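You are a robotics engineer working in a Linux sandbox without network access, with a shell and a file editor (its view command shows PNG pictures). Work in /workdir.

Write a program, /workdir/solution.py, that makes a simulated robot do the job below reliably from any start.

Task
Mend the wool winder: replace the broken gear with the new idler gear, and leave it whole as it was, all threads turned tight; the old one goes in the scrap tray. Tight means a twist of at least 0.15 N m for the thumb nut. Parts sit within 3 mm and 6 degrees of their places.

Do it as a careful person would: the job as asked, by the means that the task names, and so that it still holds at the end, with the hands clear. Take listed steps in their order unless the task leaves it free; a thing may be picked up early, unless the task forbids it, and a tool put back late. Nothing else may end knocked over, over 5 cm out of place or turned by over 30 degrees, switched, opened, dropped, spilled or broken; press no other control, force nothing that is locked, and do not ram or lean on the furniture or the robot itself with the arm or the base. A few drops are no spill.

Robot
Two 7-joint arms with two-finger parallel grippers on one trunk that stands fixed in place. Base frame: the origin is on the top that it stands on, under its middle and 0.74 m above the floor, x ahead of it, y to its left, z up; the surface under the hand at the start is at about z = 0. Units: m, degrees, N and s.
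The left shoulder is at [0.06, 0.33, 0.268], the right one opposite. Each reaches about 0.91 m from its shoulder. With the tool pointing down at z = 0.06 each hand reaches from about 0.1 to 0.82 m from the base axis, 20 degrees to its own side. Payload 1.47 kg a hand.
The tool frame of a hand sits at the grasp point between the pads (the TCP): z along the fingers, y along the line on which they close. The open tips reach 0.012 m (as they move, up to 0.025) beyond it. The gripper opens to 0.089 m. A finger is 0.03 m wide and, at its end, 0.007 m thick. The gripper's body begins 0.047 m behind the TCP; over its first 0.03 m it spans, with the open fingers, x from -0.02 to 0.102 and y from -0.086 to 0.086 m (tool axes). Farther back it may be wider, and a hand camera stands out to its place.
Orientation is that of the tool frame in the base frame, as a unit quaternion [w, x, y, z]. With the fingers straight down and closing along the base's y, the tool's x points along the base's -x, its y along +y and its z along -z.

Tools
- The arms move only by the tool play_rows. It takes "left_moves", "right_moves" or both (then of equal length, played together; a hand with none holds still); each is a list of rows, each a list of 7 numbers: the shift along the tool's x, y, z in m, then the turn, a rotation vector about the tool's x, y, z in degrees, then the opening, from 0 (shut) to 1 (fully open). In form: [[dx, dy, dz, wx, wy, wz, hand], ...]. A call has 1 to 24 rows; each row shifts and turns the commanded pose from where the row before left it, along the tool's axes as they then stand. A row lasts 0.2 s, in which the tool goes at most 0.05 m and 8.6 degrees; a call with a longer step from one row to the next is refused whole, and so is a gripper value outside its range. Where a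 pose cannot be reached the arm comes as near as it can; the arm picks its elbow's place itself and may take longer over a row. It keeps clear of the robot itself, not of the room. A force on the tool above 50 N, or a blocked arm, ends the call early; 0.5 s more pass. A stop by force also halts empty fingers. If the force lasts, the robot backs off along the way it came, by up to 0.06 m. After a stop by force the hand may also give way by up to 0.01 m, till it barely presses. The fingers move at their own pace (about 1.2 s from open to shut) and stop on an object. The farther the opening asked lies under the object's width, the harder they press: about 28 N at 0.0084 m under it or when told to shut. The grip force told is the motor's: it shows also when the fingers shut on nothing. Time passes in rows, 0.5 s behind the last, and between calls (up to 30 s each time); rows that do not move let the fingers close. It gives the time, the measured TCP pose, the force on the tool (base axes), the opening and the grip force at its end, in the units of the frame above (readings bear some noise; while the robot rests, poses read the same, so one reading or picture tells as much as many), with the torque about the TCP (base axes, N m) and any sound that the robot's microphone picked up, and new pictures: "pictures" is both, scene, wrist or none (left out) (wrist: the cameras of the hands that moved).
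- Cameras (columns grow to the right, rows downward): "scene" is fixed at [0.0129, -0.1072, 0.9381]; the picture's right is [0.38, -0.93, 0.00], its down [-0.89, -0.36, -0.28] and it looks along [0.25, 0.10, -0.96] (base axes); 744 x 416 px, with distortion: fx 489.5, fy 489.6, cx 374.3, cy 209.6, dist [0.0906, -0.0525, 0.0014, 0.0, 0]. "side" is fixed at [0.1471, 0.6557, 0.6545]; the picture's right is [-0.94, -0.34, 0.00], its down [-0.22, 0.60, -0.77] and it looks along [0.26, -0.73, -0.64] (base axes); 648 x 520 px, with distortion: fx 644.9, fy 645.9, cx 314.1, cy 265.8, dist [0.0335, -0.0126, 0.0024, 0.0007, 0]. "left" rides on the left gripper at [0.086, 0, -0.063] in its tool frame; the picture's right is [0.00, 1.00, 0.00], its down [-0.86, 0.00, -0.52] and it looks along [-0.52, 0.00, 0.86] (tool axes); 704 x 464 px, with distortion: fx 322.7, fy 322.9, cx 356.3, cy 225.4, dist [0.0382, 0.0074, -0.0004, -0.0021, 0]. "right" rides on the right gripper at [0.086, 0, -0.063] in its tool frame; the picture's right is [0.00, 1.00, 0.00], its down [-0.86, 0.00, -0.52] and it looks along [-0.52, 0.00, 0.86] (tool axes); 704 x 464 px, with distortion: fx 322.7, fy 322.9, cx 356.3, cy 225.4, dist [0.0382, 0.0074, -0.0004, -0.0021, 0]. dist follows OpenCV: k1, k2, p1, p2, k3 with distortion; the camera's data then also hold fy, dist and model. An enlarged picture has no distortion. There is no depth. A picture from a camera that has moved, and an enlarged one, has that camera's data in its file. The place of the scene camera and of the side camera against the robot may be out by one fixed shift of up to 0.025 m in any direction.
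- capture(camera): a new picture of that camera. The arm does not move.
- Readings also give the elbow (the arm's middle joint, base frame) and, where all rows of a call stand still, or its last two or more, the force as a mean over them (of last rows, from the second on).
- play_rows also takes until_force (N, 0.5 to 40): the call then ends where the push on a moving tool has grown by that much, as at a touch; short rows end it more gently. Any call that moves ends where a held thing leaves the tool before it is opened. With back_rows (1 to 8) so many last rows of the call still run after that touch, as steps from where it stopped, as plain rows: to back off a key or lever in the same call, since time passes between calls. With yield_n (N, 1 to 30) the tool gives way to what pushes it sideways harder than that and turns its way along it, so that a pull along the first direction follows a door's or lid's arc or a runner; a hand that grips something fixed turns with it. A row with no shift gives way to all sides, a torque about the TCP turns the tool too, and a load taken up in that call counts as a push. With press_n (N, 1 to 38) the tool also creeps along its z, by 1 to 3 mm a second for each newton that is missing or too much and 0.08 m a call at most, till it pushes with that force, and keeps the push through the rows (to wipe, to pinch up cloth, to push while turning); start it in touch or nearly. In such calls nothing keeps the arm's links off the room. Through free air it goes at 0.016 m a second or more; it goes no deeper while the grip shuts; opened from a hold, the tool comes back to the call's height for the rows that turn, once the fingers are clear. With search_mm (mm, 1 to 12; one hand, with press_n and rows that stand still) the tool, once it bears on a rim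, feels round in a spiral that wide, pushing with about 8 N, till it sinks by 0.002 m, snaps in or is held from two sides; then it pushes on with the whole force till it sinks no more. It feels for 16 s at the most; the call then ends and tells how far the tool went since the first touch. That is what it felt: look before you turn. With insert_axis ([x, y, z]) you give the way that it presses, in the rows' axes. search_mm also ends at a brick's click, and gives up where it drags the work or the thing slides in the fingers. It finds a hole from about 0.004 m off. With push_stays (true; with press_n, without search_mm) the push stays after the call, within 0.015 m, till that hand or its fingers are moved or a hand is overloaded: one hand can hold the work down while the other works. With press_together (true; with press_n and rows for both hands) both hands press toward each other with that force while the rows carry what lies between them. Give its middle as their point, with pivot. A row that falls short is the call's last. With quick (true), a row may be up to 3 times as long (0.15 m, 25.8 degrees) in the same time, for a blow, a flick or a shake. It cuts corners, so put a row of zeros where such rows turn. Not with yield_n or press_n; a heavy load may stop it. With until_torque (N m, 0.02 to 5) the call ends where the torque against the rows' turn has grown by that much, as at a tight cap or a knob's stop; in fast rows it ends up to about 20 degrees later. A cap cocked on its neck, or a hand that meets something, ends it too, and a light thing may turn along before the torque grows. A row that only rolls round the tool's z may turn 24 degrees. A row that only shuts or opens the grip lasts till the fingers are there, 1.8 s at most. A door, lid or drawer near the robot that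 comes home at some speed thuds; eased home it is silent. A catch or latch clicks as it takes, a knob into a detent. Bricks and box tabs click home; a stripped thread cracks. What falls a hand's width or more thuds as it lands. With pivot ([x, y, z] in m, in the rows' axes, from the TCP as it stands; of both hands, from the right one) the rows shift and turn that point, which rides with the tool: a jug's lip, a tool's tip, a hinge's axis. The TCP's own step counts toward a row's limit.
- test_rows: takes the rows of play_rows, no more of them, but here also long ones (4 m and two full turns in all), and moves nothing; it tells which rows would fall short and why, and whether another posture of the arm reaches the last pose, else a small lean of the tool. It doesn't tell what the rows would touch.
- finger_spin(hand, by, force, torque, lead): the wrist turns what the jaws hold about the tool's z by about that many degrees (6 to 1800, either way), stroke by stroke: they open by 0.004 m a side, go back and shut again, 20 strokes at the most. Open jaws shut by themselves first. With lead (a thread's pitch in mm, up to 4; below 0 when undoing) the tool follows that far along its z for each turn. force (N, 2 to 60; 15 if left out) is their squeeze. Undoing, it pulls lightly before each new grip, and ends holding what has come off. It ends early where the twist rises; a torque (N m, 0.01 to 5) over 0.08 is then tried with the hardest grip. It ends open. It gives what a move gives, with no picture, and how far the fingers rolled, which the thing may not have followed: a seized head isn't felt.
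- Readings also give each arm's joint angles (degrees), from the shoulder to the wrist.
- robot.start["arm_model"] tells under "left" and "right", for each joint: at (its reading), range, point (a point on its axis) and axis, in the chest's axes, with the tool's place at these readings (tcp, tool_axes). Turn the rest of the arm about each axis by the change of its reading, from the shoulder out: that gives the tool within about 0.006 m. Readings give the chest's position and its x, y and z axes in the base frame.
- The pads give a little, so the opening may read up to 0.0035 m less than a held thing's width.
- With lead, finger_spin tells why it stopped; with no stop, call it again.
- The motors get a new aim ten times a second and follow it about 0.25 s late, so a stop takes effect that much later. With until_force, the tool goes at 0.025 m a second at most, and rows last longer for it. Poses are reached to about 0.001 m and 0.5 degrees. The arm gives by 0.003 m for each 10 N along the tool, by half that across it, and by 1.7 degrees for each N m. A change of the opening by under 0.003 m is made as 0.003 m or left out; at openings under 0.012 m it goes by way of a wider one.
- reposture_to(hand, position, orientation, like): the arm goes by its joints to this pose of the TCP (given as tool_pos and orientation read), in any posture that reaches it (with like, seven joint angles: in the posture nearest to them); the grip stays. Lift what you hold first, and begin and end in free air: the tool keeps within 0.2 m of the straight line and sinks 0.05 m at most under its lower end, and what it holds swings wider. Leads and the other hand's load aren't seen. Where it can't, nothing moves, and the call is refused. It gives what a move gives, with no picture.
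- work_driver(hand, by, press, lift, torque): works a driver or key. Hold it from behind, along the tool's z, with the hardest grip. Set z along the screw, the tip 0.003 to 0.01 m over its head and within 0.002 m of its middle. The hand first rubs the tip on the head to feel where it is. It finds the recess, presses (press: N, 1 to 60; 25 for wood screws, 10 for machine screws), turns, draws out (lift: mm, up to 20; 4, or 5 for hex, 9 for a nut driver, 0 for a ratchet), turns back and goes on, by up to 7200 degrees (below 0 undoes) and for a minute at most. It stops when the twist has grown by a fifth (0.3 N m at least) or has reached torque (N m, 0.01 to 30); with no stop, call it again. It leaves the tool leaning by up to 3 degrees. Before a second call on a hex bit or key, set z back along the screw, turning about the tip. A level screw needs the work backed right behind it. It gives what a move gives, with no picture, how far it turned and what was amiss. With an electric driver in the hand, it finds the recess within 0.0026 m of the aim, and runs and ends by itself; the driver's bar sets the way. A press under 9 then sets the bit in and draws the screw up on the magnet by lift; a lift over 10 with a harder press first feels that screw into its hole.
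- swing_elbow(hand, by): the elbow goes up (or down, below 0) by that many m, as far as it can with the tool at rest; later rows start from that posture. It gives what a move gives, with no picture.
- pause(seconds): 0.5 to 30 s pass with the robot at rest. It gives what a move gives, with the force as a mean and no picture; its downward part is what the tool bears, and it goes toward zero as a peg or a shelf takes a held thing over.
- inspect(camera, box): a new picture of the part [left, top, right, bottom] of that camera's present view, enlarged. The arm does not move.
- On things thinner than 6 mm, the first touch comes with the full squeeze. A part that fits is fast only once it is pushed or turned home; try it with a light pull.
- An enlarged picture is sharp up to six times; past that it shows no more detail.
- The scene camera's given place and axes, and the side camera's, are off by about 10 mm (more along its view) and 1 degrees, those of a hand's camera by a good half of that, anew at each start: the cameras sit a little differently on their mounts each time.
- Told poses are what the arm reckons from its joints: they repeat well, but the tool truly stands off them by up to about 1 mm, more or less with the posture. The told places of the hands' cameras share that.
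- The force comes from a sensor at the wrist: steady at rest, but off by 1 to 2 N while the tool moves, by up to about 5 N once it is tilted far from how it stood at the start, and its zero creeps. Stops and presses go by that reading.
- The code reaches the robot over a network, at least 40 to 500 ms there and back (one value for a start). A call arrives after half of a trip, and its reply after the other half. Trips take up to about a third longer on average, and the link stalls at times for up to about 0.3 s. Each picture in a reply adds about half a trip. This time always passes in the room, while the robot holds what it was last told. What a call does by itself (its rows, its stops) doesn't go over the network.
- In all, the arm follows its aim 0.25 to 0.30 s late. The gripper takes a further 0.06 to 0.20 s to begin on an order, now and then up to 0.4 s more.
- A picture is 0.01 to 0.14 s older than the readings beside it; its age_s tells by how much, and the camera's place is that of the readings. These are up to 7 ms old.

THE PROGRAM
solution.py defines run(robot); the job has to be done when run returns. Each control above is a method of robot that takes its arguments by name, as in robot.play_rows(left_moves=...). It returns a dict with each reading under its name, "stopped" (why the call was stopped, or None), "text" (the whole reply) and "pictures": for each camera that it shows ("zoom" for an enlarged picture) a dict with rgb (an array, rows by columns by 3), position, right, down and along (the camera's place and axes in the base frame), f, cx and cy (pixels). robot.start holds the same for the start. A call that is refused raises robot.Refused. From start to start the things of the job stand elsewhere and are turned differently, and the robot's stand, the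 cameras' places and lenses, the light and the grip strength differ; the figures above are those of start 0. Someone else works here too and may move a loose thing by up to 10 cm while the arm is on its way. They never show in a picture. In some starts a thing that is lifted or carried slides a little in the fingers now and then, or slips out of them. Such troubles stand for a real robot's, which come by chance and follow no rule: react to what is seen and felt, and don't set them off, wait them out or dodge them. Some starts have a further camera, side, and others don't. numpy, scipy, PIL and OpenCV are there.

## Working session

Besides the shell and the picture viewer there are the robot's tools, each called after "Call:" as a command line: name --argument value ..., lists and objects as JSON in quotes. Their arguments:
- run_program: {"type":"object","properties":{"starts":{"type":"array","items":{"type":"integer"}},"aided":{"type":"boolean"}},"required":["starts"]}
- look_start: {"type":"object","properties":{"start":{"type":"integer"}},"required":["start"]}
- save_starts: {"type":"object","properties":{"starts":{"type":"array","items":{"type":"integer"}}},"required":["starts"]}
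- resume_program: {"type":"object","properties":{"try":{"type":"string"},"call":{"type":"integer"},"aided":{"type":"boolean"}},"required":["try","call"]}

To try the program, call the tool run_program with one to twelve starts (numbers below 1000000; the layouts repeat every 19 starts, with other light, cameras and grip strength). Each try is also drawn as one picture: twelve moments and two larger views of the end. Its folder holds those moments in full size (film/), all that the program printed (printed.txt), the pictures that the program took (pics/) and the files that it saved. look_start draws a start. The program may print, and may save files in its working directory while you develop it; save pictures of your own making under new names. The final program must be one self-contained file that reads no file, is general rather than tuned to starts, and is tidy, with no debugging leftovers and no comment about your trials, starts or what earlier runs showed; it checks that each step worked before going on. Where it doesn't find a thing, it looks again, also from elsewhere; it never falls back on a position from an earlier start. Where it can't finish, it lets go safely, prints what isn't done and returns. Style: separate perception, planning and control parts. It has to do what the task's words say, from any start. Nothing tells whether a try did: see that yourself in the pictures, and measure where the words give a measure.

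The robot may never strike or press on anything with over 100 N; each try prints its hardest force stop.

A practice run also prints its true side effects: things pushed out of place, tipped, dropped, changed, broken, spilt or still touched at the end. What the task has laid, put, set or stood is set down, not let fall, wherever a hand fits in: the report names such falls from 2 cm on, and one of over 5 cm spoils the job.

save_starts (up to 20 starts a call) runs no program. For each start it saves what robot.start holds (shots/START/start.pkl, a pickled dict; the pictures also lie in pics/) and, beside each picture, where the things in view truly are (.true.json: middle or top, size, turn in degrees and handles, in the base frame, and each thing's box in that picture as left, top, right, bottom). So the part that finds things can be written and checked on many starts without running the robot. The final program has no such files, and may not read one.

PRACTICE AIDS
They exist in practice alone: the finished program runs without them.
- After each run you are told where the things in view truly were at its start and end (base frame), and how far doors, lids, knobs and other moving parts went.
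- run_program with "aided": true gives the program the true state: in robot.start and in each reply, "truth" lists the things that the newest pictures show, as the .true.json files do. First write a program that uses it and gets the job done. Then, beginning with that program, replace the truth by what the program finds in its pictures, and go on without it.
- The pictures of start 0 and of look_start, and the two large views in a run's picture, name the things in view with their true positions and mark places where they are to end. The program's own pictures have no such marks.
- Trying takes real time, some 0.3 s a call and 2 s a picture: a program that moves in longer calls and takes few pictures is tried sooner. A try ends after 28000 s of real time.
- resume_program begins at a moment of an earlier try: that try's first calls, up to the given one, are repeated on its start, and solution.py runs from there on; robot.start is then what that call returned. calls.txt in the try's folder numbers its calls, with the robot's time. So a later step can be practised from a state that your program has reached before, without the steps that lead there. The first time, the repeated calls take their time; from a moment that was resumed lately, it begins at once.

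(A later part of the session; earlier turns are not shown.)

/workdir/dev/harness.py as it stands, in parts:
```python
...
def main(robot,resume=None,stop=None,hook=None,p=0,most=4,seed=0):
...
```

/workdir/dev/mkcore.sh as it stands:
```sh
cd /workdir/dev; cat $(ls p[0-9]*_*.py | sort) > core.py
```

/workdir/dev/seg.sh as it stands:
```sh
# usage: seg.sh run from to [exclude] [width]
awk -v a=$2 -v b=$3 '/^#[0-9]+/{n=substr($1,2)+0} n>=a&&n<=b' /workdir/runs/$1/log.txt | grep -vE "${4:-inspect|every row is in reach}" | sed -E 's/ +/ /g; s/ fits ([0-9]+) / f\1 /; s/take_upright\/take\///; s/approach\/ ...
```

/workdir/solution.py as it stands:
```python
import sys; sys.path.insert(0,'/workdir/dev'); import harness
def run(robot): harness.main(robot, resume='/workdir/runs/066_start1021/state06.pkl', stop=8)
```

```bash
cd /workdir; cat dev/p5_find.py
```

```text
# ======================================================================================
# Perception: finding things by their outlines and tints
# ======================================================================================

class Grid:
    """Square cells on a level plane; the first index runs along x."""

    def __init__(self, low, high, cell):
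        self.low, self.cell = np.asarray(low, float), cell
        self.shape = tuple(np.ceil((np.asarray(high) - self.low) / cell).astype(int) + 1)

    def points(self, z):
        i, j = np.indices(self.shape)
        return np.dstack([self.low[0] + i * self.cell, self.low[1] + j * self.cell, np.full(self.shape, z)])

    def index(self, points):
        cells = np.rint((points[..., :2] - self.low) / self.cell).astype(int)
        return np.clip(cells[..., 0], 0, self.shape[0] - 1), np.clip(cells[..., 1], 0, self.shape[1] - 1)

    def fill(self, image, points, value):
        """Paint the convex hull of the points."""
        corners = np.rint((points[:, 1::-1] - self.low[::-1]) / self.cell * 16).astype(np.int32)
        cv2.fillConvexPoly(image, cv2.convexHull(corners), value, shift=4)

    def redraw(self, view, image, z):
        """The view's image as it falls on the cells at that height; 0 outside the picture."""
        pixels = view.project(self.points(z).reshape(-1, 3)).reshape(self.shape + (2,))
        return sample(image.astype(np.float32), pixels, cv2.BORDER_CONSTANT)


def disc(radius):
    return cv2.getStructuringElement(cv2.MORPH_ELLIPSE, (2 * int(round(radius)) + 1,) * 2)


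def stencil(shape, T, eye, z, cell):
    """Weights that add up to 1 over the shape's outline, as the eye sees it on a plane, and to -1 just around it."""
    def fallen(points):
        return (eye + (points - eye) * (eye[2] - z) / np.maximum(eye[2] - points[:, 2:], 0.02))[:, :2]

    band = max(2, 0.006 / cell)
    half = (np.ceil(np.abs(fallen(carry(T, shape.corners))).max() / cell) + band + 2) * cell
    grid = Grid((-half, -half), (half - cell / 2,) * 2, cell)
    inside = np.zeros(grid.shape, np.uint8)
    for piece in shape.pieces:
        grid.fill(inside, fallen(carry(T, piece.corners)), 1)
    around = cv2.dilate(inside, disc(band + 1)) - cv2.dilate(inside, disc(1))
    return (inside / inside.sum() - around / around.sum()).astype(np.float32)


class Search:
    """Where in one view a thing could be, by how well its outline covers pixels of its tint and stands out."""

    def __init__(self, view, thing, known):
        self.view, self.thing = view, thing
        blocked = view.covered(view.blockers)
        self.evidence = []
        for tint, shape in (('any', thing.shape), (thing.tint, thing.tinted)):
            explained = view.covered([((other.shape if tint == 'any' else other.tinted).pieces, other.pose, 0.002)
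                                      for other in known if tint in ('any', other.tint)])
            self.evidence.append((np.where(blocked | explained, 0, np.where(view.tints[tint], 0.5, -0.5)), shape))

    def scan(self, centre, span, stances):
        """For the cells round the centre, the best merit of the stances (poses over the origin) and which has it."""
        shape = self.thing.shape
        cell = float(np.clip(shape.radius / 20, 0.001, 0.004))
        z = np.mean([carry(stance, shape.middle)[2] for stance in stances])
        grid = Grid(centre - span - 2 * shape.radius, centre + span + 2 * shape.radius, cell)
        merits = np.zeros((len(stances),) + grid.shape, np.float32)
        for image, shape in self.evidence:
            plan = grid.redraw(self.view, image, z)
            for merit, stance in zip(merits, stances):
                weights = stencil(shape, stance, self.view.eye - [*centre, 0], z, cell)
                merit += cv2.filter2D(plan, -1, weights, borderType=cv2.BORDER_CONSTANT) / 2
        places = grid.points(0.0)
        merits[:, np.abs(places[..., :2] - centre).max(axis=2) > span] = 0
        return places, merits

    def likeliest(self, centre, span, stances):
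        """The best merit (1 at most) of the stances near the centre, and the pose that has it."""
        places, merits = self.scan(centre, span, stances)
        k, i, j = np.unravel_index(merits.argmax(), merits.shape)
        return float(merits[k, i, j]), shifted(stances[k], places[i, j])

    def candidates(self, centre, span, count):
        """The likeliest few places of the thing, each as the pose in which it would stand there."""
        stances, radius = self.thing.stances(), self.thing.shape.radius
        places, merits = self.scan(np.asarray(centre, float), span, stances)
        best = merits.max(axis=0)
        found = []
        while len(found) < count and best.max() > 0.2:
            peak = places[np.unravel_index(best.argmax(), best.shape)]
            best[np.linalg.norm(places - peak, axis=2) < radius] = 0
            found.append(self.likeliest(peak[:2], 0.01 + 0.4 * radius, stances))
        return [T for merit, T in sorted(found, key=lambda pair: -pair[0])
                if merit > 0.22 and tint_share(self.view, self.thing, T) > 0.1]

    def tumbles(self, centre, count=8):
        """The likeliest few poses of a part that lies near the centre any way up."""
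        found = [self.likeliest(centre, 0.025, stances) for stances in self.thing.tumbles()]
        return [T for _, T in found[:1] + sorted(found[1:], key=lambda pair: -pair[0])[:count]]


def tint_share(view, thing, T):
    """The share of the thing's surface in sight that has its tint."""
    points = carry(T, thing.tinted.skin)
    pixels = view.project(points)
    seen = view.inside(pixels) & ~hidden(points, view.eye, view.blockers + [(thing.shape.pieces, T, -0.5 * MM)])
    return float(sample(view.tints[thing.tint].astype(np.float32), pixels[seen]).mean()) if seen.any() else 0.0


def stands_out(view, thing, T, others):
    """Whether the thing has bench and known bodies all round it in the view, as a printed picture of it has not."""
    inner, outer = (view.covered([(thing.shape.pieces, T, margin)]) for margin in (0.002, 0.007))
    known = view.covered([(shape.pieces, S, 0.002) for shape, S in others] + view.blockers)
    around = (view.tints['bench'] | known)[outer & ~inner]
    return around.sum() > 0.65 * len(around)


HOPS = ([turn('z', side * angle) for angle in (3, 6, 10, 14) for side in (1, -1)] + [turn('y', 3), turn('y', -3)]
        + [pose(shift) for shift in np.vstack([np.eye(3), -np.eye(3)]) * 2 * MM])
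LEAPS = ([turn('z', angle) for angle in range(30, 360, 30)]
         + [turn(axis, side * 12) for axis, side in product('xy', (1, -1))])


def polish(view, part, best, others, freedom, axes):
    """Improve the fit of a part whose turn matters. A fit may cling to edges next to the right ones, so it is
    begun anew a hop away, or for a poor one a leap away, for as long as that helps."""
    frame = part.pinches[0].frame
    for _ in range(5):
        starts = [(hop, NEAR[1:]) for hop in HOPS]
        if freedom is LOOSE and best.score < 0.7:
            starts += [(leap, FAR[2:] + NEAR[3:]) for leap in LEAPS]
        fit = max((fit_shape([view], part.shape, best.pose @ frame @ hop @ inverse(frame), freedom, reaches, others,
                             axes=axes) for hop, reaches in starts), key=lambda fit: fit.score)
        if fit.score < best.score + 0.015:
            break
        best = fit
    return best


def recognise(view, thing, guesses, others, freedom=ON_TOP, reaches=NEAR, axes=np.eye(3), least=FAIR_MATCH):
    """The thing's pose near one of the guesses, or None if the view doesn't show it there."""
    best, worth_polishing = None, 0.33 if freedom is LOOSE else least
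    for guess in chain.from_iterable(map(thing.near_misses, guesses)):
        fit = fit_shape([view], thing.shape, guess, freedom, reaches, others, axes=axes)
        if fit.score > (best.score if best else worth_polishing) and tint_share(view, thing, fit.pose) > 0.25:
            best, idle_turn = fit, 0 if thing.period else heading(inverse(guess) @ fit.pose)
            if best.score > (0.85 if freedom is LOOSE else 0.75):
                break
    if best and isinstance(thing, Part) and thing.period == 360 and freedom is not RESTING:
        best = polish(view, thing, best, others, freedom, axes)
    return best.pose @ turn('z', -idle_turn) if best and best.score > least else None


def surroundings(thing, T, margin):
    """The corners of a box round the thing."""
    corners = carry(T, thing.shape.corners)
    return np.vstack([corners + margin * step for step in np.vstack([np.eye(3)[:2], -np.eye(3)[:2]])])


def fit_mount(views, winder, known):
    """Fit the winder's pose together with the mount of the camera that took the views; gives the pose, or None."""
    mount = views[0].mount
    mount.step = np.zeros(6)
    equations, places = [], []
    for view in views:
        _, guess = Search(view, winder, known).likeliest(flat(winder.pose), 0.035, [turn('z', heading(winder.pose))])
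        T = recognise(view, winder, [guess], [], UNCALIBRATED, FAR)
        if T is not None:
            equations.append(np.hstack([np.eye(3)[:, :2], -view.camera[:3, :3]]))
            places.append(T[:3, 3])
    if len(places) >= 3:
        x, y, *mount.step[:3] = np.linalg.lstsq(np.vstack(equations), np.concatenate(places), rcond=None)[0]
        guess = upright(x, y, 0, heading(winder.pose))
        fit = fit_shape(views, winder.shape, guess, ON_TOP, NEAR[:2] + NEAR, mount=mount)
        if fit.score > GOOD_MATCH:
            return fit.pose
    mount.step = np.zeros(6)
    return None
```

```bash
cd /workdir; sh dev/mkcore.sh; cp dev/core.py solution.py; cp solution.py dev/sol068.py; python3 -c "import solution" && wc solution.py
```

```text
  2154  12296 102418 solution.py
```

Call:
run_program --starts '[1032,1033,1034,1035,1036,1037,1038,1039,1040,1041,1042,1043]'

```text
start 1032: the program ran to its end; ended at 745 s after 358 calls; force stops 0; side effects: none; picture: runs/068_start1032/film.png
truly, at the start (base frame, m): drive gear middle [0.315, -0.005, 0.043], turned -90.0 degrees; idler gear middle [0.191, 0.174, 0.006], turned -99.0 degrees; bridge plate middle [0.315, -0.041, 0.036], turned -90.0 degrees; thumb nut middle [0.315, -0.053, 0.048], turned -90.0 degrees; crank middle [0.315, 0.008, 0.077], turned -90.0 degrees; winding cone middle [0.315, -0.093, 0.104], turned -90.0 degrees; broken gear middle [0.315, -0.053, 0.024], turned -90.0 degrees; dish top [0.178, -0.152, 0.004], turned -53.0 degrees; wool winder leaflet middle [0.531, 0.003, 0.133], turned -82.0 degrees; finial middle [0.305, 0.29, 0.015], turned 180.0 degrees; scrap tray middle [0.178, -0.152, 0.009], turned -53.0 degrees; bust section middle [0.358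, 0.4, 0.04], turned -100.0 degrees; padded arm middle [0.222, 0.354, 0.007], turned -93.0 degrees
truly, at the end (base frame, m): drive gear middle [0.315, -0.005, 0.043], turned -91.0 degrees; idler gear middle [0.315, -0.053, 0.024], turned -49.0 degrees; bridge plate middle [0.314, -0.041, 0.036], turned -90.0 degrees; thumb nut middle [0.315, -0.053, 0.047], turned 179.0 degrees; crank middle [0.315, 0.008, 0.077], turned -91.0 degrees; winding cone middle [0.315, -0.093, 0.104], turned -90.0 degrees; broken gear middle [0.179, -0.153, 0.01], turned -105.0 degrees; dish top [0.178, -0.152, 0.004], turned -53.0 degrees; dress form foot middle [0.285, 0.55, 0.013], turned -90.0 degrees; bust section middle [0.358, 0.4, 0.04], turned -100.0 degrees; padded arm middle [0.223, 0.434, 0.007], turned -86.0 degrees; hip section middle [0.335, 0.69, 0.023], turned -78.0 degrees; padded arm middle [0.222, 0.354, 0.007], turned -93.0 degrees; dress form leaflet middle [0.574, 0.55, 0.133], turned -90.0 degrees
Setback: the cone slipped out of the fingers.
Setback: the thumb nut slipped out of the fingers.
The winder is mended, and the broken gear is in the scrap tray.

start 1033: the program ran to its end; ended at 738 s after 357 calls; force stops 0; side effects: none; picture: runs/068_start1033/film.png
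truly, at the start (base frame, m): drive gear middle [0.315, 0.045, 0.043], turned -90.0 degrees; spindle gear middle [0.315, -0.039, 0.042], turned -90.0 degrees; idler gear middle [0.286, 0.208, 0.006], turned -130.0 degrees; bridge plate middle [0.315, 0.009, 0.036], turned -90.0 degrees; thumb nut middle [0.315, -0.003, 0.048], turned -90.0 degrees; crank middle [0.315, 0.059, 0.077], turned -90.0 degrees; winding cone middle [0.315, -0.043, 0.104], turned -90.0 degrees; broken gear middle [0.315, -0.003, 0.024], turned -90.0 degrees; dish top [0.258, -0.268, 0.004], turned -85.0 degrees; wool winder leaflet middle [0.526, -0.048, 0.133], turned -93.0 degrees; scrap tray middle [0.258, -0.268, 0.009], turned -85.0 degrees; finial middle [0.305, 0.34, 0.015], turned -180.0 degrees
truly, at the end (base frame, m): drive gear middle [0.315, 0.045, 0.043], turned -92.0 degrees; spindle gear middle [0.315, -0.038, 0.042], turned -90.0 degrees; idler gear middle [0.315, -0.003, 0.024], turned -89.0 degrees; bridge plate middle [0.315, 0.01, 0.036], turned -90.0 degrees; thumb nut middle [0.315, -0.003, 0.047], turned 110.0 degrees; crank middle [0.315, 0.059, 0.077], turned -92.0 degrees; winding cone middle [0.315, -0.043, 0.104], turned -90.0 degrees; broken gear middle [0.254, -0.263, 0.01], turned -120.0 degrees; dish top [0.251, -0.263, 0.004], turned -87.0 degrees; bust section middle [0.358, 0.45, 0.04], turned -100.0 degrees; padded arm middle [0.223, 0.484, 0.007], turned -86.0 degrees; dress form foot middle [0.285, 0.6, 0.013], turned -90.0 degrees; padded arm middle [0.222, 0.404, 0.007], turned -93.0 degrees; finial middle [0.305, 0.34, 0.015], turned -180.0 degrees; dress form leaflet middle [0.574, 0.6, 0.133], turned -90.0 degrees; hip section middle [0.335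, 0.74, 0.023], turned -78.0 degrees
Setback: the bridge plate slipped out of the fingers.
Setback: the cone was moved.
The winder is mended, and the broken gear is in the scrap tray.

start 1034: the program ran to its end; ended at 699 s after 352 calls; force stops 0; side effects: none; picture: runs/068_start1034/film.png
truly, at the start (base frame, m): drive gear middle [0.315, 0.095, 0.043], turned -90.0 degrees; spindle gear middle [0.315, 0.011, 0.042], turned -90.0 degrees; idler gear middle [0.068, 0.189, 0.006], turned 30.0 degrees; bridge plate middle [0.315, 0.059, 0.036], turned -90.0 degrees; thumb nut middle [0.315, 0.047, 0.048], turned -90.0 degrees; crank middle [0.315, 0.109, 0.077], turned -90.0 degrees; winding cone middle [0.315, 0.007, 0.104], turned -90.0 degrees; broken gear middle [0.315, 0.047, 0.024], turned -90.0 degrees; dish top [0.238, -0.181, 0.004], turned -86.0 degrees; wool winder leaflet middle [0.487, 0.084, 0.133], turned -90.0 degrees; scrap tray middle [0.238, -0.181, 0.009], turned -86.0 degrees; finial middle [0.305, 0.39, 0.015], turned -180.0 degrees; bust section middle [0.358, 0.5, 0.04], turned -100.0 degrees
truly, at the end (base frame, m): drive gear middle [0.315, 0.095, 0.043], turned -91.0 degrees; spindle gear middle [0.315, 0.011, 0.042], turned -90.0 degrees; idler gear middle [0.315, 0.047, 0.024], turned -170.0 degrees; bridge plate middle [0.315, 0.059, 0.036], turned -90.0 degrees; thumb nut middle [0.315, 0.047, 0.047], turned 128.0 degrees; crank middle [0.315, 0.108, 0.077], turned -91.0 degrees; winding cone middle [0.315, 0.007, 0.104], turned -90.0 degrees; broken gear middle [0.237, -0.181, 0.01], turned 135.0 degrees; dish top [0.238, -0.181, 0.004], turned -86.0 degrees; bust section middle [0.358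, 0.5, 0.04], turned -100.0 degrees; padded arm middle [0.223, 0.534, 0.007], turned -86.0 degrees; padded arm middle [0.222, 0.454, 0.007], turned -93.0 degrees; finial middle [0.305, 0.39, 0.015], turned -180.0 degrees; dress form foot middle [0.285, 0.65, 0.013], turned -90.0 degrees
The winder is mended, and the broken gear is in the scrap tray.

start 1035: the program ran to its end; ended at 673 s after 312 calls; force stops 0; side effects: none; picture: runs/068_start1035/film.png
truly, at the start (base frame, m): drive gear middle [0.315, 0.095, 0.043], turned -90.0 degrees; idler gear middle [0.198, 0.182, 0.006], turned 51.0 degrees; bridge plate middle [0.315, 0.059, 0.036], turned -90.0 degrees; thumb nut middle [0.315, 0.047, 0.048], turned -90.0 degrees; crank middle [0.315, 0.108, 0.077], turned -90.0 degrees; winding cone middle [0.315, 0.007, 0.104], turned -90.0 degrees; broken gear middle [0.315, 0.047, 0.024], turned -90.0 degrees; dish top [0.246, -0.152, 0.004], turned -86.0 degrees; wool winder leaflet middle [0.542, 0.025, 0.133], turned -81.0 degrees; finial middle [0.305, 0.39, 0.015], turned 180.0 degrees; scrap tray middle [0.246, -0.152, 0.009], turned -86.0 degrees; bust section middle [0.358, 0.5, 0.04], turned -100.0 degrees; padded arm middle [0.222, 0.454, 0.007], turned -93.0 degrees
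truly, at the end (base frame, m): drive gear middle [0.315, 0.095, 0.043], turned -91.0 degrees; idler gear middle [0.315, 0.047, 0.024], turned 110.0 degrees; bridge plate middle [0.316, 0.059, 0.036], turned -90.0 degrees; thumb nut middle [0.315, 0.047, 0.047], turned -38.0 degrees; crank middle [0.316, 0.108, 0.077], turned -91.0 degrees; winding cone middle [0.315, 0.007, 0.104], turned -90.0 degrees; broken gear middle [0.248, -0.151, 0.01], turned -44.0 degrees; dish top [0.246, -0.152, 0.004], turned -86.0 degrees; bust section middle [0.358, 0.5, 0.04], turned -100.0 degrees; padded arm middle [0.224, 0.534, 0.007], turned -86.0 degrees; padded arm middle [0.222, 0.454, 0.007], turned -93.0 degrees; finial middle [0.305, 0.39, 0.015], turned 180.0 degrees; dress form foot middle [0.285, 0.65, 0.013], turned -90.0 degrees
The winder is mended, and the broken gear is in the scrap tray.

start 1036: the program ran to its end; ended at 627 s after 309 calls; force stops 0; side effects: none; picture: runs/068_start1036/film.png
truly, at the start (base frame, m): drive gear middle [0.365, -0.005, 0.043], turned -90.0 degrees; spindle gear middle [0.365, -0.089, 0.042], turned -90.0 degrees; idler gear middle [0.423, 0.091, 0.006], turned -148.0 degrees; bridge plate middle [0.365, -0.041, 0.036], turned -90.0 degrees; thumb nut middle [0.365, -0.053, 0.048], turned -90.0 degrees; crank middle [0.365, 0.009, 0.077], turned -90.0 degrees; winding cone middle [0.365, -0.093, 0.104], turned -90.0 degrees; broken gear middle [0.365, -0.053, 0.024], turned -90.0 degrees; dish top [0.228, -0.204, 0.004], turned -59.0 degrees; finial middle [0.355, 0.29, 0.015], turned -180.0 degrees; wool winder leaflet middle [0.6, -0.07, 0.133], turned -93.0 degrees; scrap tray middle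 [0.228, -0.204, 0.009], turned -59.0 degrees; padded arm middle [0.272, 0.354, 0.007], turned -93.0 degrees; bust section middle [0.408, 0.4, 0.04], turned -100.0 degrees
truly, at the end (base frame, m): drive gear middle [0.365, -0.005, 0.043], turned -91.0 degrees; spindle gear middle [0.365, -0.089, 0.042], turned -90.0 degrees; idler gear middle [0.365, -0.053, 0.024], turned -90.0 degrees; bridge plate middle [0.365, -0.041, 0.036], turned -90.0 degrees; thumb nut middle [0.365, -0.053, 0.047], turned 5.0 degrees; crank middle [0.365, 0.009, 0.077], turned -90.0 degrees; winding cone middle [0.365, -0.093, 0.104], turned -90.0 degrees; broken gear middle [0.229, -0.204, 0.01], turned 165.0 degrees; dish top [0.228, -0.204, 0.004], turned -59.0 degrees; dress form foot middle [0.335, 0.55, 0.013], turned -90.0 degrees; padded arm middle [0.273, 0.434, 0.007], turned -86.0 degrees; bust section middle [0.408, 0.4, 0.04], turned -100.0 degrees; padded arm middle [0.272, 0.354, 0.007], turned -93.0 degrees; hip section middle [0.385, 0.69, 0.023], turned -78.0 degrees
The winder is mended, and the broken gear is in the scrap tray.

start 1037: the program ran to its end; ended at 697 s after 313 calls; force stops 0; side effects: none; picture: runs/068_start1037/film.png
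truly, at the start (base frame, m): drive gear middle [0.365, 0.145, 0.043], turned -90.0 degrees; spindle gear middle [0.365, 0.061, 0.042], turned -90.0 degrees; idler gear middle [0.222, 0.164, 0.006], turned -121.0 degrees; bridge plate middle [0.365, 0.109, 0.036], turned -90.0 degrees; thumb nut middle [0.365, 0.097, 0.048], turned -90.0 degrees; crank middle [0.365, 0.159, 0.077], turned -90.0 degrees; winding cone middle [0.365, 0.057, 0.104], turned -90.0 degrees; broken gear middle [0.365, 0.097, 0.024], turned -90.0 degrees; dish top [0.251, -0.128, 0.004], turned -72.0 degrees; wool winder leaflet middle [0.518, 0.164, 0.133], turned -87.0 degrees; scrap tray middle [0.251, -0.128, 0.009], turned -72.0 degrees; finial middle [0.355, 0.44, 0.015], turned -180.0 degrees
truly, at the end (base frame, m): drive gear middle [0.365, 0.145, 0.043], turned -91.0 degrees; spindle gear middle [0.365, 0.061, 0.042], turned -90.0 degrees; idler gear middle [0.365, 0.097, 0.024], turned -90.0 degrees; bridge plate middle [0.365, 0.108, 0.036], turned -90.0 degrees; thumb nut middle [0.365, 0.097, 0.047], turned 1.0 degrees; crank middle [0.365, 0.158, 0.077], turned -91.0 degrees; winding cone middle [0.365, 0.057, 0.104], turned -90.0 degrees; broken gear middle [0.25, -0.128, 0.01], turned 150.0 degrees; dish top [0.251, -0.128, 0.004], turned -72.0 degrees; padded arm middle [0.272, 0.504, 0.007], turned -93.0 degrees; bust section middle [0.408, 0.55, 0.04], turned -100.0 degrees; padded arm middle [0.273, 0.584, 0.007], turned -86.0 degrees; finial middle [0.355, 0.44, 0.015], turned -180.0 degrees; dress form foot middle [0.335, 0.7, 0.013], turned -90.0 degrees
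The winder is mended, and the broken gear is in the scrap tray.

start 1038: the program ran to its end; ended at 672 s after 315 calls; force stops 0; side effects: none; picture: runs/068_start1038/film.png
truly, at the start (base frame, m): drive gear middle [0.315, -0.005, 0.043], turned -90.0 degrees; spindle gear middle [0.315, -0.089, 0.042], turned -90.0 degrees; idler gear middle [0.256, 0.12, 0.006], turned -175.0 degrees; bridge plate middle [0.315, -0.041, 0.036], turned -90.0 degrees; thumb nut middle [0.315, -0.053, 0.048], turned -90.0 degrees; crank middle [0.315, 0.008, 0.077], turned -90.0 degrees; winding cone middle [0.315, -0.093, 0.104], turned -90.0 degrees; broken gear middle [0.315, -0.053, 0.024], turned -90.0 degrees; dish top [0.328, -0.262, 0.004], turned -85.0 degrees; scrap tray middle [0.328, -0.262, 0.009], turned -85.0 degrees; wool winder leaflet middle [0.532, -0.106, 0.133], turned -95.0 degrees; finial middle [0.305, 0.29, 0.015], turned 180.0 degrees; bust section middle [0.358, 0.4, 0.04], turned -100.0 degrees; padded arm middle [0.222, 0.354, 0.007], turned -93.0 degrees
truly, at the end (base frame, m): drive gear middle [0.315, -0.005, 0.043], turned -91.0 degrees; spindle gear middle [0.315, -0.089, 0.042], turned -90.0 degrees; idler gear middle [0.315, -0.054, 0.024], turned -170.0 degrees; bridge plate middle [0.315, -0.041, 0.036], turned -90.0 degrees; thumb nut middle [0.315, -0.053, 0.047], turned 36.0 degrees; crank middle [0.315, 0.008, 0.077], turned -90.0 degrees; winding cone middle [0.315, -0.093, 0.104], turned -90.0 degrees; broken gear middle [0.328, -0.26, 0.01], turned 150.0 degrees; dish top [0.328, -0.262, 0.004], turned -85.0 degrees; dress form foot middle [0.285, 0.55, 0.013], turned -90.0 degrees; bust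 section middle [0.358, 0.4, 0.04], turned -100.0 degrees; padded arm middle [0.223, 0.434, 0.007], turned -86.0 degrees; hip section middle [0.335, 0.69, 0.023], turned -78.0 degrees; waist section middle [0.215, 0.68, 0.013], turned -105.0 degrees; square pole middle [0.345, 0.8, 0.12], turned -90.0 degrees; padded arm middle [0.222, 0.354, 0.007], turned -93.0 degrees
The winder is mended, and the broken gear is in the scrap tray.

start 1039: the program ran to its end; ended at 647 s after 326 calls; force stops 0; side effects: none; picture: runs/068_start1039/film.png
truly, at the start (base frame, m): drive gear middle [0.365, 0.045, 0.043], turned -90.0 degrees; spindle gear middle [0.365, -0.039, 0.042], turned -90.0 degrees; idler gear middle [0.185, 0.271, 0.006], turned -157.0 degrees; bridge plate middle [0.365, 0.009, 0.036], turned -90.0 degrees; thumb nut middle [0.365, -0.003, 0.048], turned -90.0 degrees; crank middle [0.365, 0.058, 0.077], turned -90.0 degrees; winding cone middle [0.365, -0.043, 0.104], turned -90.0 degrees; broken gear middle [0.365, -0.003, 0.024], turned -90.0 degrees; dish top [0.331, -0.212, 0.004], turned -84.0 degrees; wool winder leaflet middle [0.575, -0.129, 0.133], turned -96.0 degrees; scrap tray middle [0.331, -0.212, 0.009], turned -84.0 degrees; finial middle [0.355, 0.34, 0.015], turned 180.0 degrees
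truly, at the end (base frame, m): drive gear middle [0.365, 0.045, 0.043], turned -91.0 degrees; spindle gear middle [0.365, -0.039, 0.042], turned -89.0 degrees; idler gear middle [0.365, -0.003, 0.024], turned -110.0 degrees; bridge plate middle [0.365, 0.009, 0.036], turned -90.0 degrees; thumb nut middle [0.365, -0.003, 0.047], turned -9.0 degrees; crank middle [0.365, 0.058, 0.077], turned -91.0 degrees; winding cone middle [0.365, -0.043, 0.104], turned -90.0 degrees; broken gear middle [0.333, -0.212, 0.01], turned -135.0 degrees; dish top [0.331, -0.212, 0.004], turned -84.0 degrees; padded arm middle [0.274, 0.484, 0.007], turned -86.0 degrees; bust section middle [0.408, 0.45, 0.04], turned -100.0 degrees; dress form foot middle [0.335, 0.6, 0.013], turned -90.0 degrees; padded arm middle [0.272, 0.404, 0.007], turned -93.0 degrees; finial middle [0.355, 0.34, 0.015], turned 180.0 degrees
The winder is mended, and the broken gear is in the scrap tray.

start 1040: the program ran to its end; ended at 728 s after 353 calls; force stops 0; side effects: none; picture: runs/068_start1040/film.png
truly, at the start (base frame, m): drive gear middle [0.215, 0.095, 0.043], turned -90.0 degrees; spindle gear middle [0.215, 0.011, 0.042], turned -90.0 degrees; idler gear middle [0.124, 0.026, 0.006], turned 90.0 degrees; bridge plate middle [0.215, 0.059, 0.036], turned -90.0 degrees; thumb nut middle [0.215, 0.047, 0.048], turned -90.0 degrees; crank middle [0.215, 0.108, 0.077], turned -90.0 degrees; winding cone middle [0.215, 0.007, 0.104], turned -90.0 degrees; broken gear middle [0.215, 0.047, 0.024], turned -90.0 degrees; dish top [0.226, -0.226, 0.004], turned -75.0 degrees; wool winder leaflet middle [0.426, 0.068, 0.133], turned -83.0 degrees; scrap tray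 middle [0.226, -0.226, 0.009], turned -75.0 degrees; finial middle [0.205, 0.39, 0.015], turned 180.0 degrees; bust section middle [0.258, 0.5, 0.04], turned -100.0 degrees
truly, at the end (base frame, m): drive gear middle [0.215, 0.095, 0.043], turned -91.0 degrees; spindle gear middle [0.215, 0.011, 0.042], turned -90.0 degrees; idler gear middle [0.215, 0.047, 0.024], turned -10.0 degrees; bridge plate middle [0.215, 0.059, 0.036], turned -90.0 degrees; thumb nut middle [0.215, 0.047, 0.047], turned -33.0 degrees; crank middle [0.215, 0.108, 0.077], turned -90.0 degrees; winding cone middle [0.215, 0.007, 0.104], turned -90.0 degrees; broken gear middle [0.226, -0.227, 0.01], turned 150.0 degrees; dish top [0.226, -0.226, 0.004], turned -75.0 degrees; bust section middle [0.258, 0.5, 0.04], turned -100.0 degrees; dress form leaflet middle [0.474, 0.65, 0.133], turned -90.0 degrees; dress form foot middle [0.185, 0.65, 0.013], turned -90.0 degrees
Setback: the broken gear didn't meet the surface where it should.
The winder is mended, and the broken gear is in the scrap tray.

start 1041: the program ran to its end; ended at 623 s after 320 calls; force stops 0; side effects: none; picture: runs/068_start1041/film.png
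truly, at the start (base frame, m): drive gear middle [0.315, 0.095, 0.043], turned -90.0 degrees; idler gear middle [0.192, 0.154, 0.006], turned 76.0 degrees; bridge plate middle [0.315, 0.059, 0.036], turned -90.0 degrees; thumb nut middle [0.315, 0.047, 0.048], turned -90.0 degrees; crank middle [0.315, 0.108, 0.077], turned -90.0 degrees; winding cone middle [0.315, 0.007, 0.104], turned -90.0 degrees; broken gear middle [0.315, 0.047, 0.024], turned -90.0 degrees; dish top [0.198, -0.135, 0.004], turned -123.0 degrees; wool winder leaflet middle [0.542, 0.083, 0.133], turned -91.0 degrees; finial middle [0.305, 0.39, 0.015], turned 180.0 degrees; bust section middle [0.358, 0.5, 0.04], turned -100.0 degrees; scrap tray middle [0.198, -0.135, 0.009], turned -123.0 degrees; padded arm middle [0.222, 0.454, 0.007], turned -93.0 degrees
truly, at the end (base frame, m): drive gear middle [0.315, 0.095, 0.043], turned -92.0 degrees; idler gear middle [0.315, 0.047, 0.024], turned 111.0 degrees; bridge plate middle [0.315, 0.058, 0.036], turned -90.0 degrees; thumb nut middle [0.315, 0.047, 0.047], turned 107.0 degrees; crank middle [0.315, 0.108, 0.077], turned -91.0 degrees; winding cone middle [0.315, 0.007, 0.104], turned -91.0 degrees; broken gear middle [0.196, -0.136, 0.01], turned -74.0 degrees; dish top [0.198, -0.135, 0.004], turned -123.0 degrees; bust section middle [0.358, 0.5, 0.04], turned -100.0 degrees; padded arm middle [0.224, 0.534, 0.007], turned -86.0 degrees; padded arm middle [0.222, 0.454, 0.007], turned -93.0 degrees; finial middle [0.305, 0.39, 0.015], turned 180.0 degrees; dress form foot middle [0.285, 0.65, 0.013], turned -90.0 degrees
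The winder is mended, and the broken gear is in the scrap tray.

start 1042: the program ran to its end; ended at 721 s after 397 calls; force stops 0; side effects: none; picture: runs/068_start1042/film.png
truly, at the start (base frame, m): drive gear middle [0.365, 0.045, 0.043], turned -90.0 degrees; idler gear middle [0.087, 0.125, 0.006], turned -125.0 degrees; bridge plate middle [0.365, 0.009, 0.036], turned -90.0 degrees; thumb nut middle [0.365, -0.003, 0.048], turned -90.0 degrees; crank middle [0.365, 0.058, 0.077], turned -90.0 degrees; winding cone middle [0.365, -0.043, 0.104], turned -90.0 degrees; broken gear middle [0.365, -0.003, 0.024], turned -90.0 degrees; dish top [0.269, -0.151, 0.004], turned -76.0 degrees; wool winder leaflet middle [0.565, -0.085, 0.133], turned -100.0 degrees; scrap tray middle [0.269, -0.151, 0.009], turned -76.0 degrees; finial middle [0.355, 0.34, 0.015], turned 180.0 degrees
truly, at the end (base frame, m): drive gear middle [0.365, 0.045, 0.043], turned -91.0 degrees; spindle gear middle [0.365, -0.039, 0.042], turned -91.0 degrees; idler gear middle [0.365, -0.003, 0.024], turned -130.0 degrees; bridge plate middle [0.365, 0.009, 0.036], turned -90.0 degrees; thumb nut middle [0.365, -0.003, 0.047], turned -1.0 degrees; crank middle [0.365, 0.058, 0.077], turned -91.0 degrees; winding cone middle [0.365, -0.043, 0.104], turned -90.0 degrees; broken gear middle [0.269, -0.15, 0.01], turned -121.0 degrees; dish top [0.269, -0.151, 0.004], turned -76.0 degrees; padded arm middle [0.274, 0.484, 0.007], turned -86.0 degrees; bust section middle [0.408, 0.45, 0.04], turned -100.0 degrees; dress form foot middle [0.335, 0.6, 0.013], turned -90.0 degrees; padded arm middle [0.272, 0.404, 0.007], turned -93.0 degrees; finial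 middle [0.355, 0.34, 0.015], turned 180.0 degrees; waist section middle [0.265, 0.73, 0.013], turned -105.0 degrees
The winder is mended, and the broken gear is in the scrap tray.

start 1043: the program ran to its end; ended at 630 s after 309 calls; force stops 0; side effects: none; picture: runs/068_start1043/film.png
truly, at the start (base frame, m): drive gear middle [0.365, 0.045, 0.043], turned -90.0 degrees; idler gear middle [0.207, 0.064, 0.006], turned -148.0 degrees; bridge plate middle [0.365, 0.009, 0.036], turned -90.0 degrees; thumb nut middle [0.365, -0.003, 0.048], turned -90.0 degrees; crank middle [0.365, 0.058, 0.077], turned -90.0 degrees; winding cone middle [0.365, -0.043, 0.104], turned -90.0 degrees; broken gear middle [0.365, -0.003, 0.024], turned -90.0 degrees; dish top [0.244, -0.138, 0.004], turned -96.0 degrees; scrap tray middle [0.244, -0.138, 0.009], turned -96.0 degrees; wool winder leaflet middle [0.579, 0.1, 0.133], turned -90.0 degrees; finial middle [0.355, 0.34, 0.015], turned 180.0 degrees
truly, at the end (base frame, m): drive gear middle [0.365, 0.045, 0.043], turned -91.0 degrees; idler gear middle [0.365, -0.003, 0.024], turned -130.0 degrees; bridge plate middle [0.366, 0.009, 0.036], turned -90.0 degrees; thumb nut middle [0.365, -0.003, 0.047], turned 58.0 degrees; crank middle [0.366, 0.058, 0.077], turned -91.0 degrees; winding cone middle [0.365, -0.043, 0.104], turned -90.0 degrees; broken gear middle [0.246, -0.138, 0.01], turned -150.0 degrees; dish top [0.244, -0.138, 0.004], turned -96.0 degrees; padded arm middle [0.274, 0.484, 0.007], turned -86.0 degrees; bust section middle [0.408, 0.45, 0.04], turned -100.0 degrees; dress form foot middle [0.335, 0.6, 0.013], turned -90.0 degrees; padded arm middle [0.272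, 0.404, 0.007], turned -93.0 degrees; finial middle [0.355, 0.34, 0.015], turned 180.0 degrees; waist section middle [0.265, 0.73, 0.013], turned -105.0 degrees
The winder is mended, and the broken gear is in the scrap tray.
```

View /workdir/runs/068_start1040/film.png

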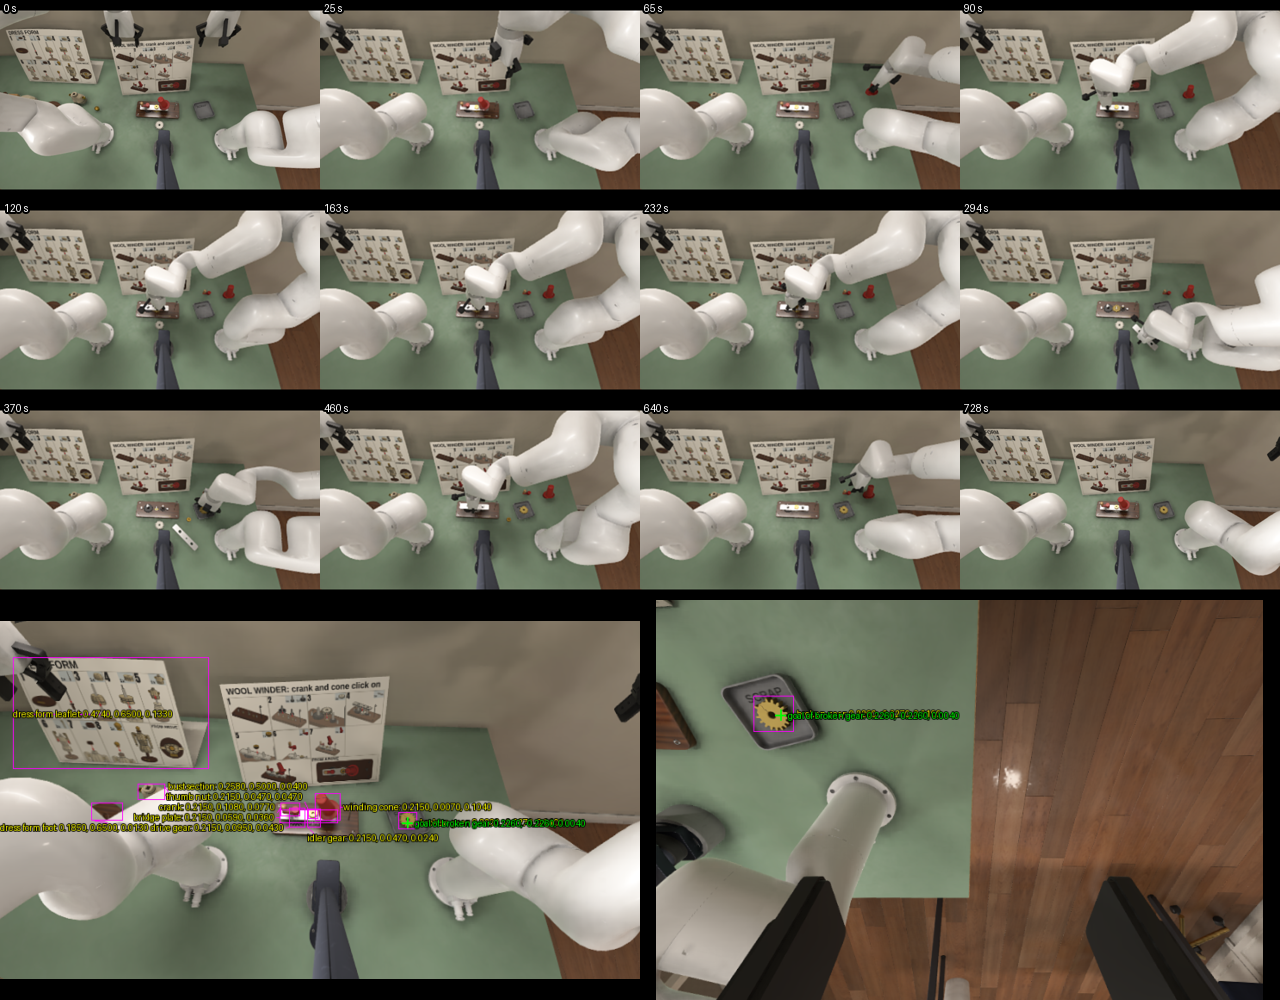

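```bash
cd /workdir; cat runs/068_start1040/printed.txt | cut -c1-200; sed -n 135,175p runs/068_start1040/calls.txt | cut -c1-150 | tr '\n' ';'; echo; sh dev/seg.sh 066_start1021 143 153 "every row" 200
```

```text
Setback: the broken gear didn't meet the surface where it should.
The winder is mended, and the broken gear is in the scrap tray.
135 284.9 s test_rows;136 285.0 s test_rows;137 285.1 s test_rows;138 288.2 s play_rows;139 289.3 s swing_elbow;140 291.2 s play_rows;141 294.3 s play_rows;142 295.8 s play_rows;143 299.1 s play_rows;144 299.2 s inspect;145 299.5 s test_rows;146 302.8 s play_rows;147 302.9 s inspect;148 307.1 s play_rows;149 308.6 s play_rows;150 312.4 s play_rows;151 312.7 s test_rows;152 316.8 s play_rows;153 316.9 s inspect;154 318.1 s play_rows;155 319.2 s play_rows;156 324.6 s play_rows;157 330.1 s play_rows;158 331.4 s play_rows;159 336.9 s play_rows;160 342.4 s play_rows;161 343.6 s play_rows;162 349.1 s play_rows;163 354.6 s play_rows;164 355.9 s play_rows;165 358.4 s play_rows;166 358.5 s inspect;167 358.8 s test_rows;168 361.6 s play_rows;169 362.8 s swing_elbow;170 362.9 s inspect;171 364.1 s play_rows;172 366.8 s play_rows;173 370.2 s play_rows;174 371.5 s play_rows;175 374.8 s play_rows;
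#143 333s scrap/take_off/lift r (214.90 47.70 100.60 | 0.4 0.2 -89.9) F [0. 0.7 0. ] Tz -0.020 w 49.5/28 j3 -3 j7 -22
 rank 66 of 96 ('r (228.51 -226.43 29.56 | 0.4 0.2 149.8) pen 0.0 str 1.8', '') 0.1s
#145 339s scrap/put_in_tray/go r (228.50 -226.30 90.10 | 0.9 0.1 150.0) F [0.1 0.4 0.1] Tz -0.010 w 49.5/28 j3 -4 j7 65
#146 scrap/put_in_tray/confirm/look inspect right [130, 49, 585, 349]
 rec scrap tray OK (226.62 -227.20 -0.41 | 0 0 15.2) d [-1.26 -0.99 -0.41 -0. -0. 0.02] score 0.51 n 160 tint 0.62 f1 0.0s 
#147 340s scrap/put_in_tray/go r (228.00 -227.20 79.60 | 0.4 0.2 150.0) F [0. 0.8 0.3] Tz -0.010 w 49.5/28 j3 -4 j7 65
#148 343s scrap/put_in_tray/lower r (228.00 -227.90 40.70 | 0.3 0.1 149.9) F [-0.1 0.6 0.3] Tz -0.010 w 49.5/28 j3 -41 j7 86
#149 346s scrap/put_in_tray/lower/feel_down r (228.00 -227.60 29.90 | 0.3 0.1 150.0) F [0.1 0.7 0.9] Tz 0.000 w 49.5/27 j3 -43 j7 88 TOUCH
#150 348s scrap/put_in_tray/lower/let_go r (228.00 -227.60 29.80 | 0.3 0.1 150.0) F [0. 0.9 0.4] Tz 0.000 w 58.5/0 j3 -43 j7 88
#151 351s scrap/put_in_tray/lower/let_go r (228.30 -227.50 89.70 | 0.3 0.1 150.0) F [-0.1 0.7 0.3] Tz -0.010 w 58.5/0 j3 -36 j7 86
#152 scrap/put_in_tray/confirm/look inspect right [133, 51, 587, 350]
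 rec scrap tray OK (226.04 -227.58 -0.83 | 0 0.0 15.3) d [-0.78 -0.27 -0.83 -0.03 0.01 0.06] score 0.61 n 241 tint 0.59 f1 0.0s 
#153 scrap/put_in_tray/confirm/look inspect right [253, 151, 464, 290]
 rec broken gear OK (226.55 -227.53 4.14 | 0.0 0.0 -29.9) d [-0.27 -0.21 0.14 0. -0. 0.15] score 0.81 n 164 tint 0.56 f1 0.0s 
=== step 6 fit the new gear call 153 real 579 cpu 13
 rank 25 of 220 ('r (121.15 25.31 27.77 | 0.0 -15.0 -159.6) pen 3.0 str 0.0', (-1, -15)) 0.1s
```

```bash
cd /workdir; cat > solution.py <<'E'
import sys; sys.path.insert(0,'/workdir/dev'); import harness
def run(robot): harness.main(robot)
E
```

```text
(no output)
```

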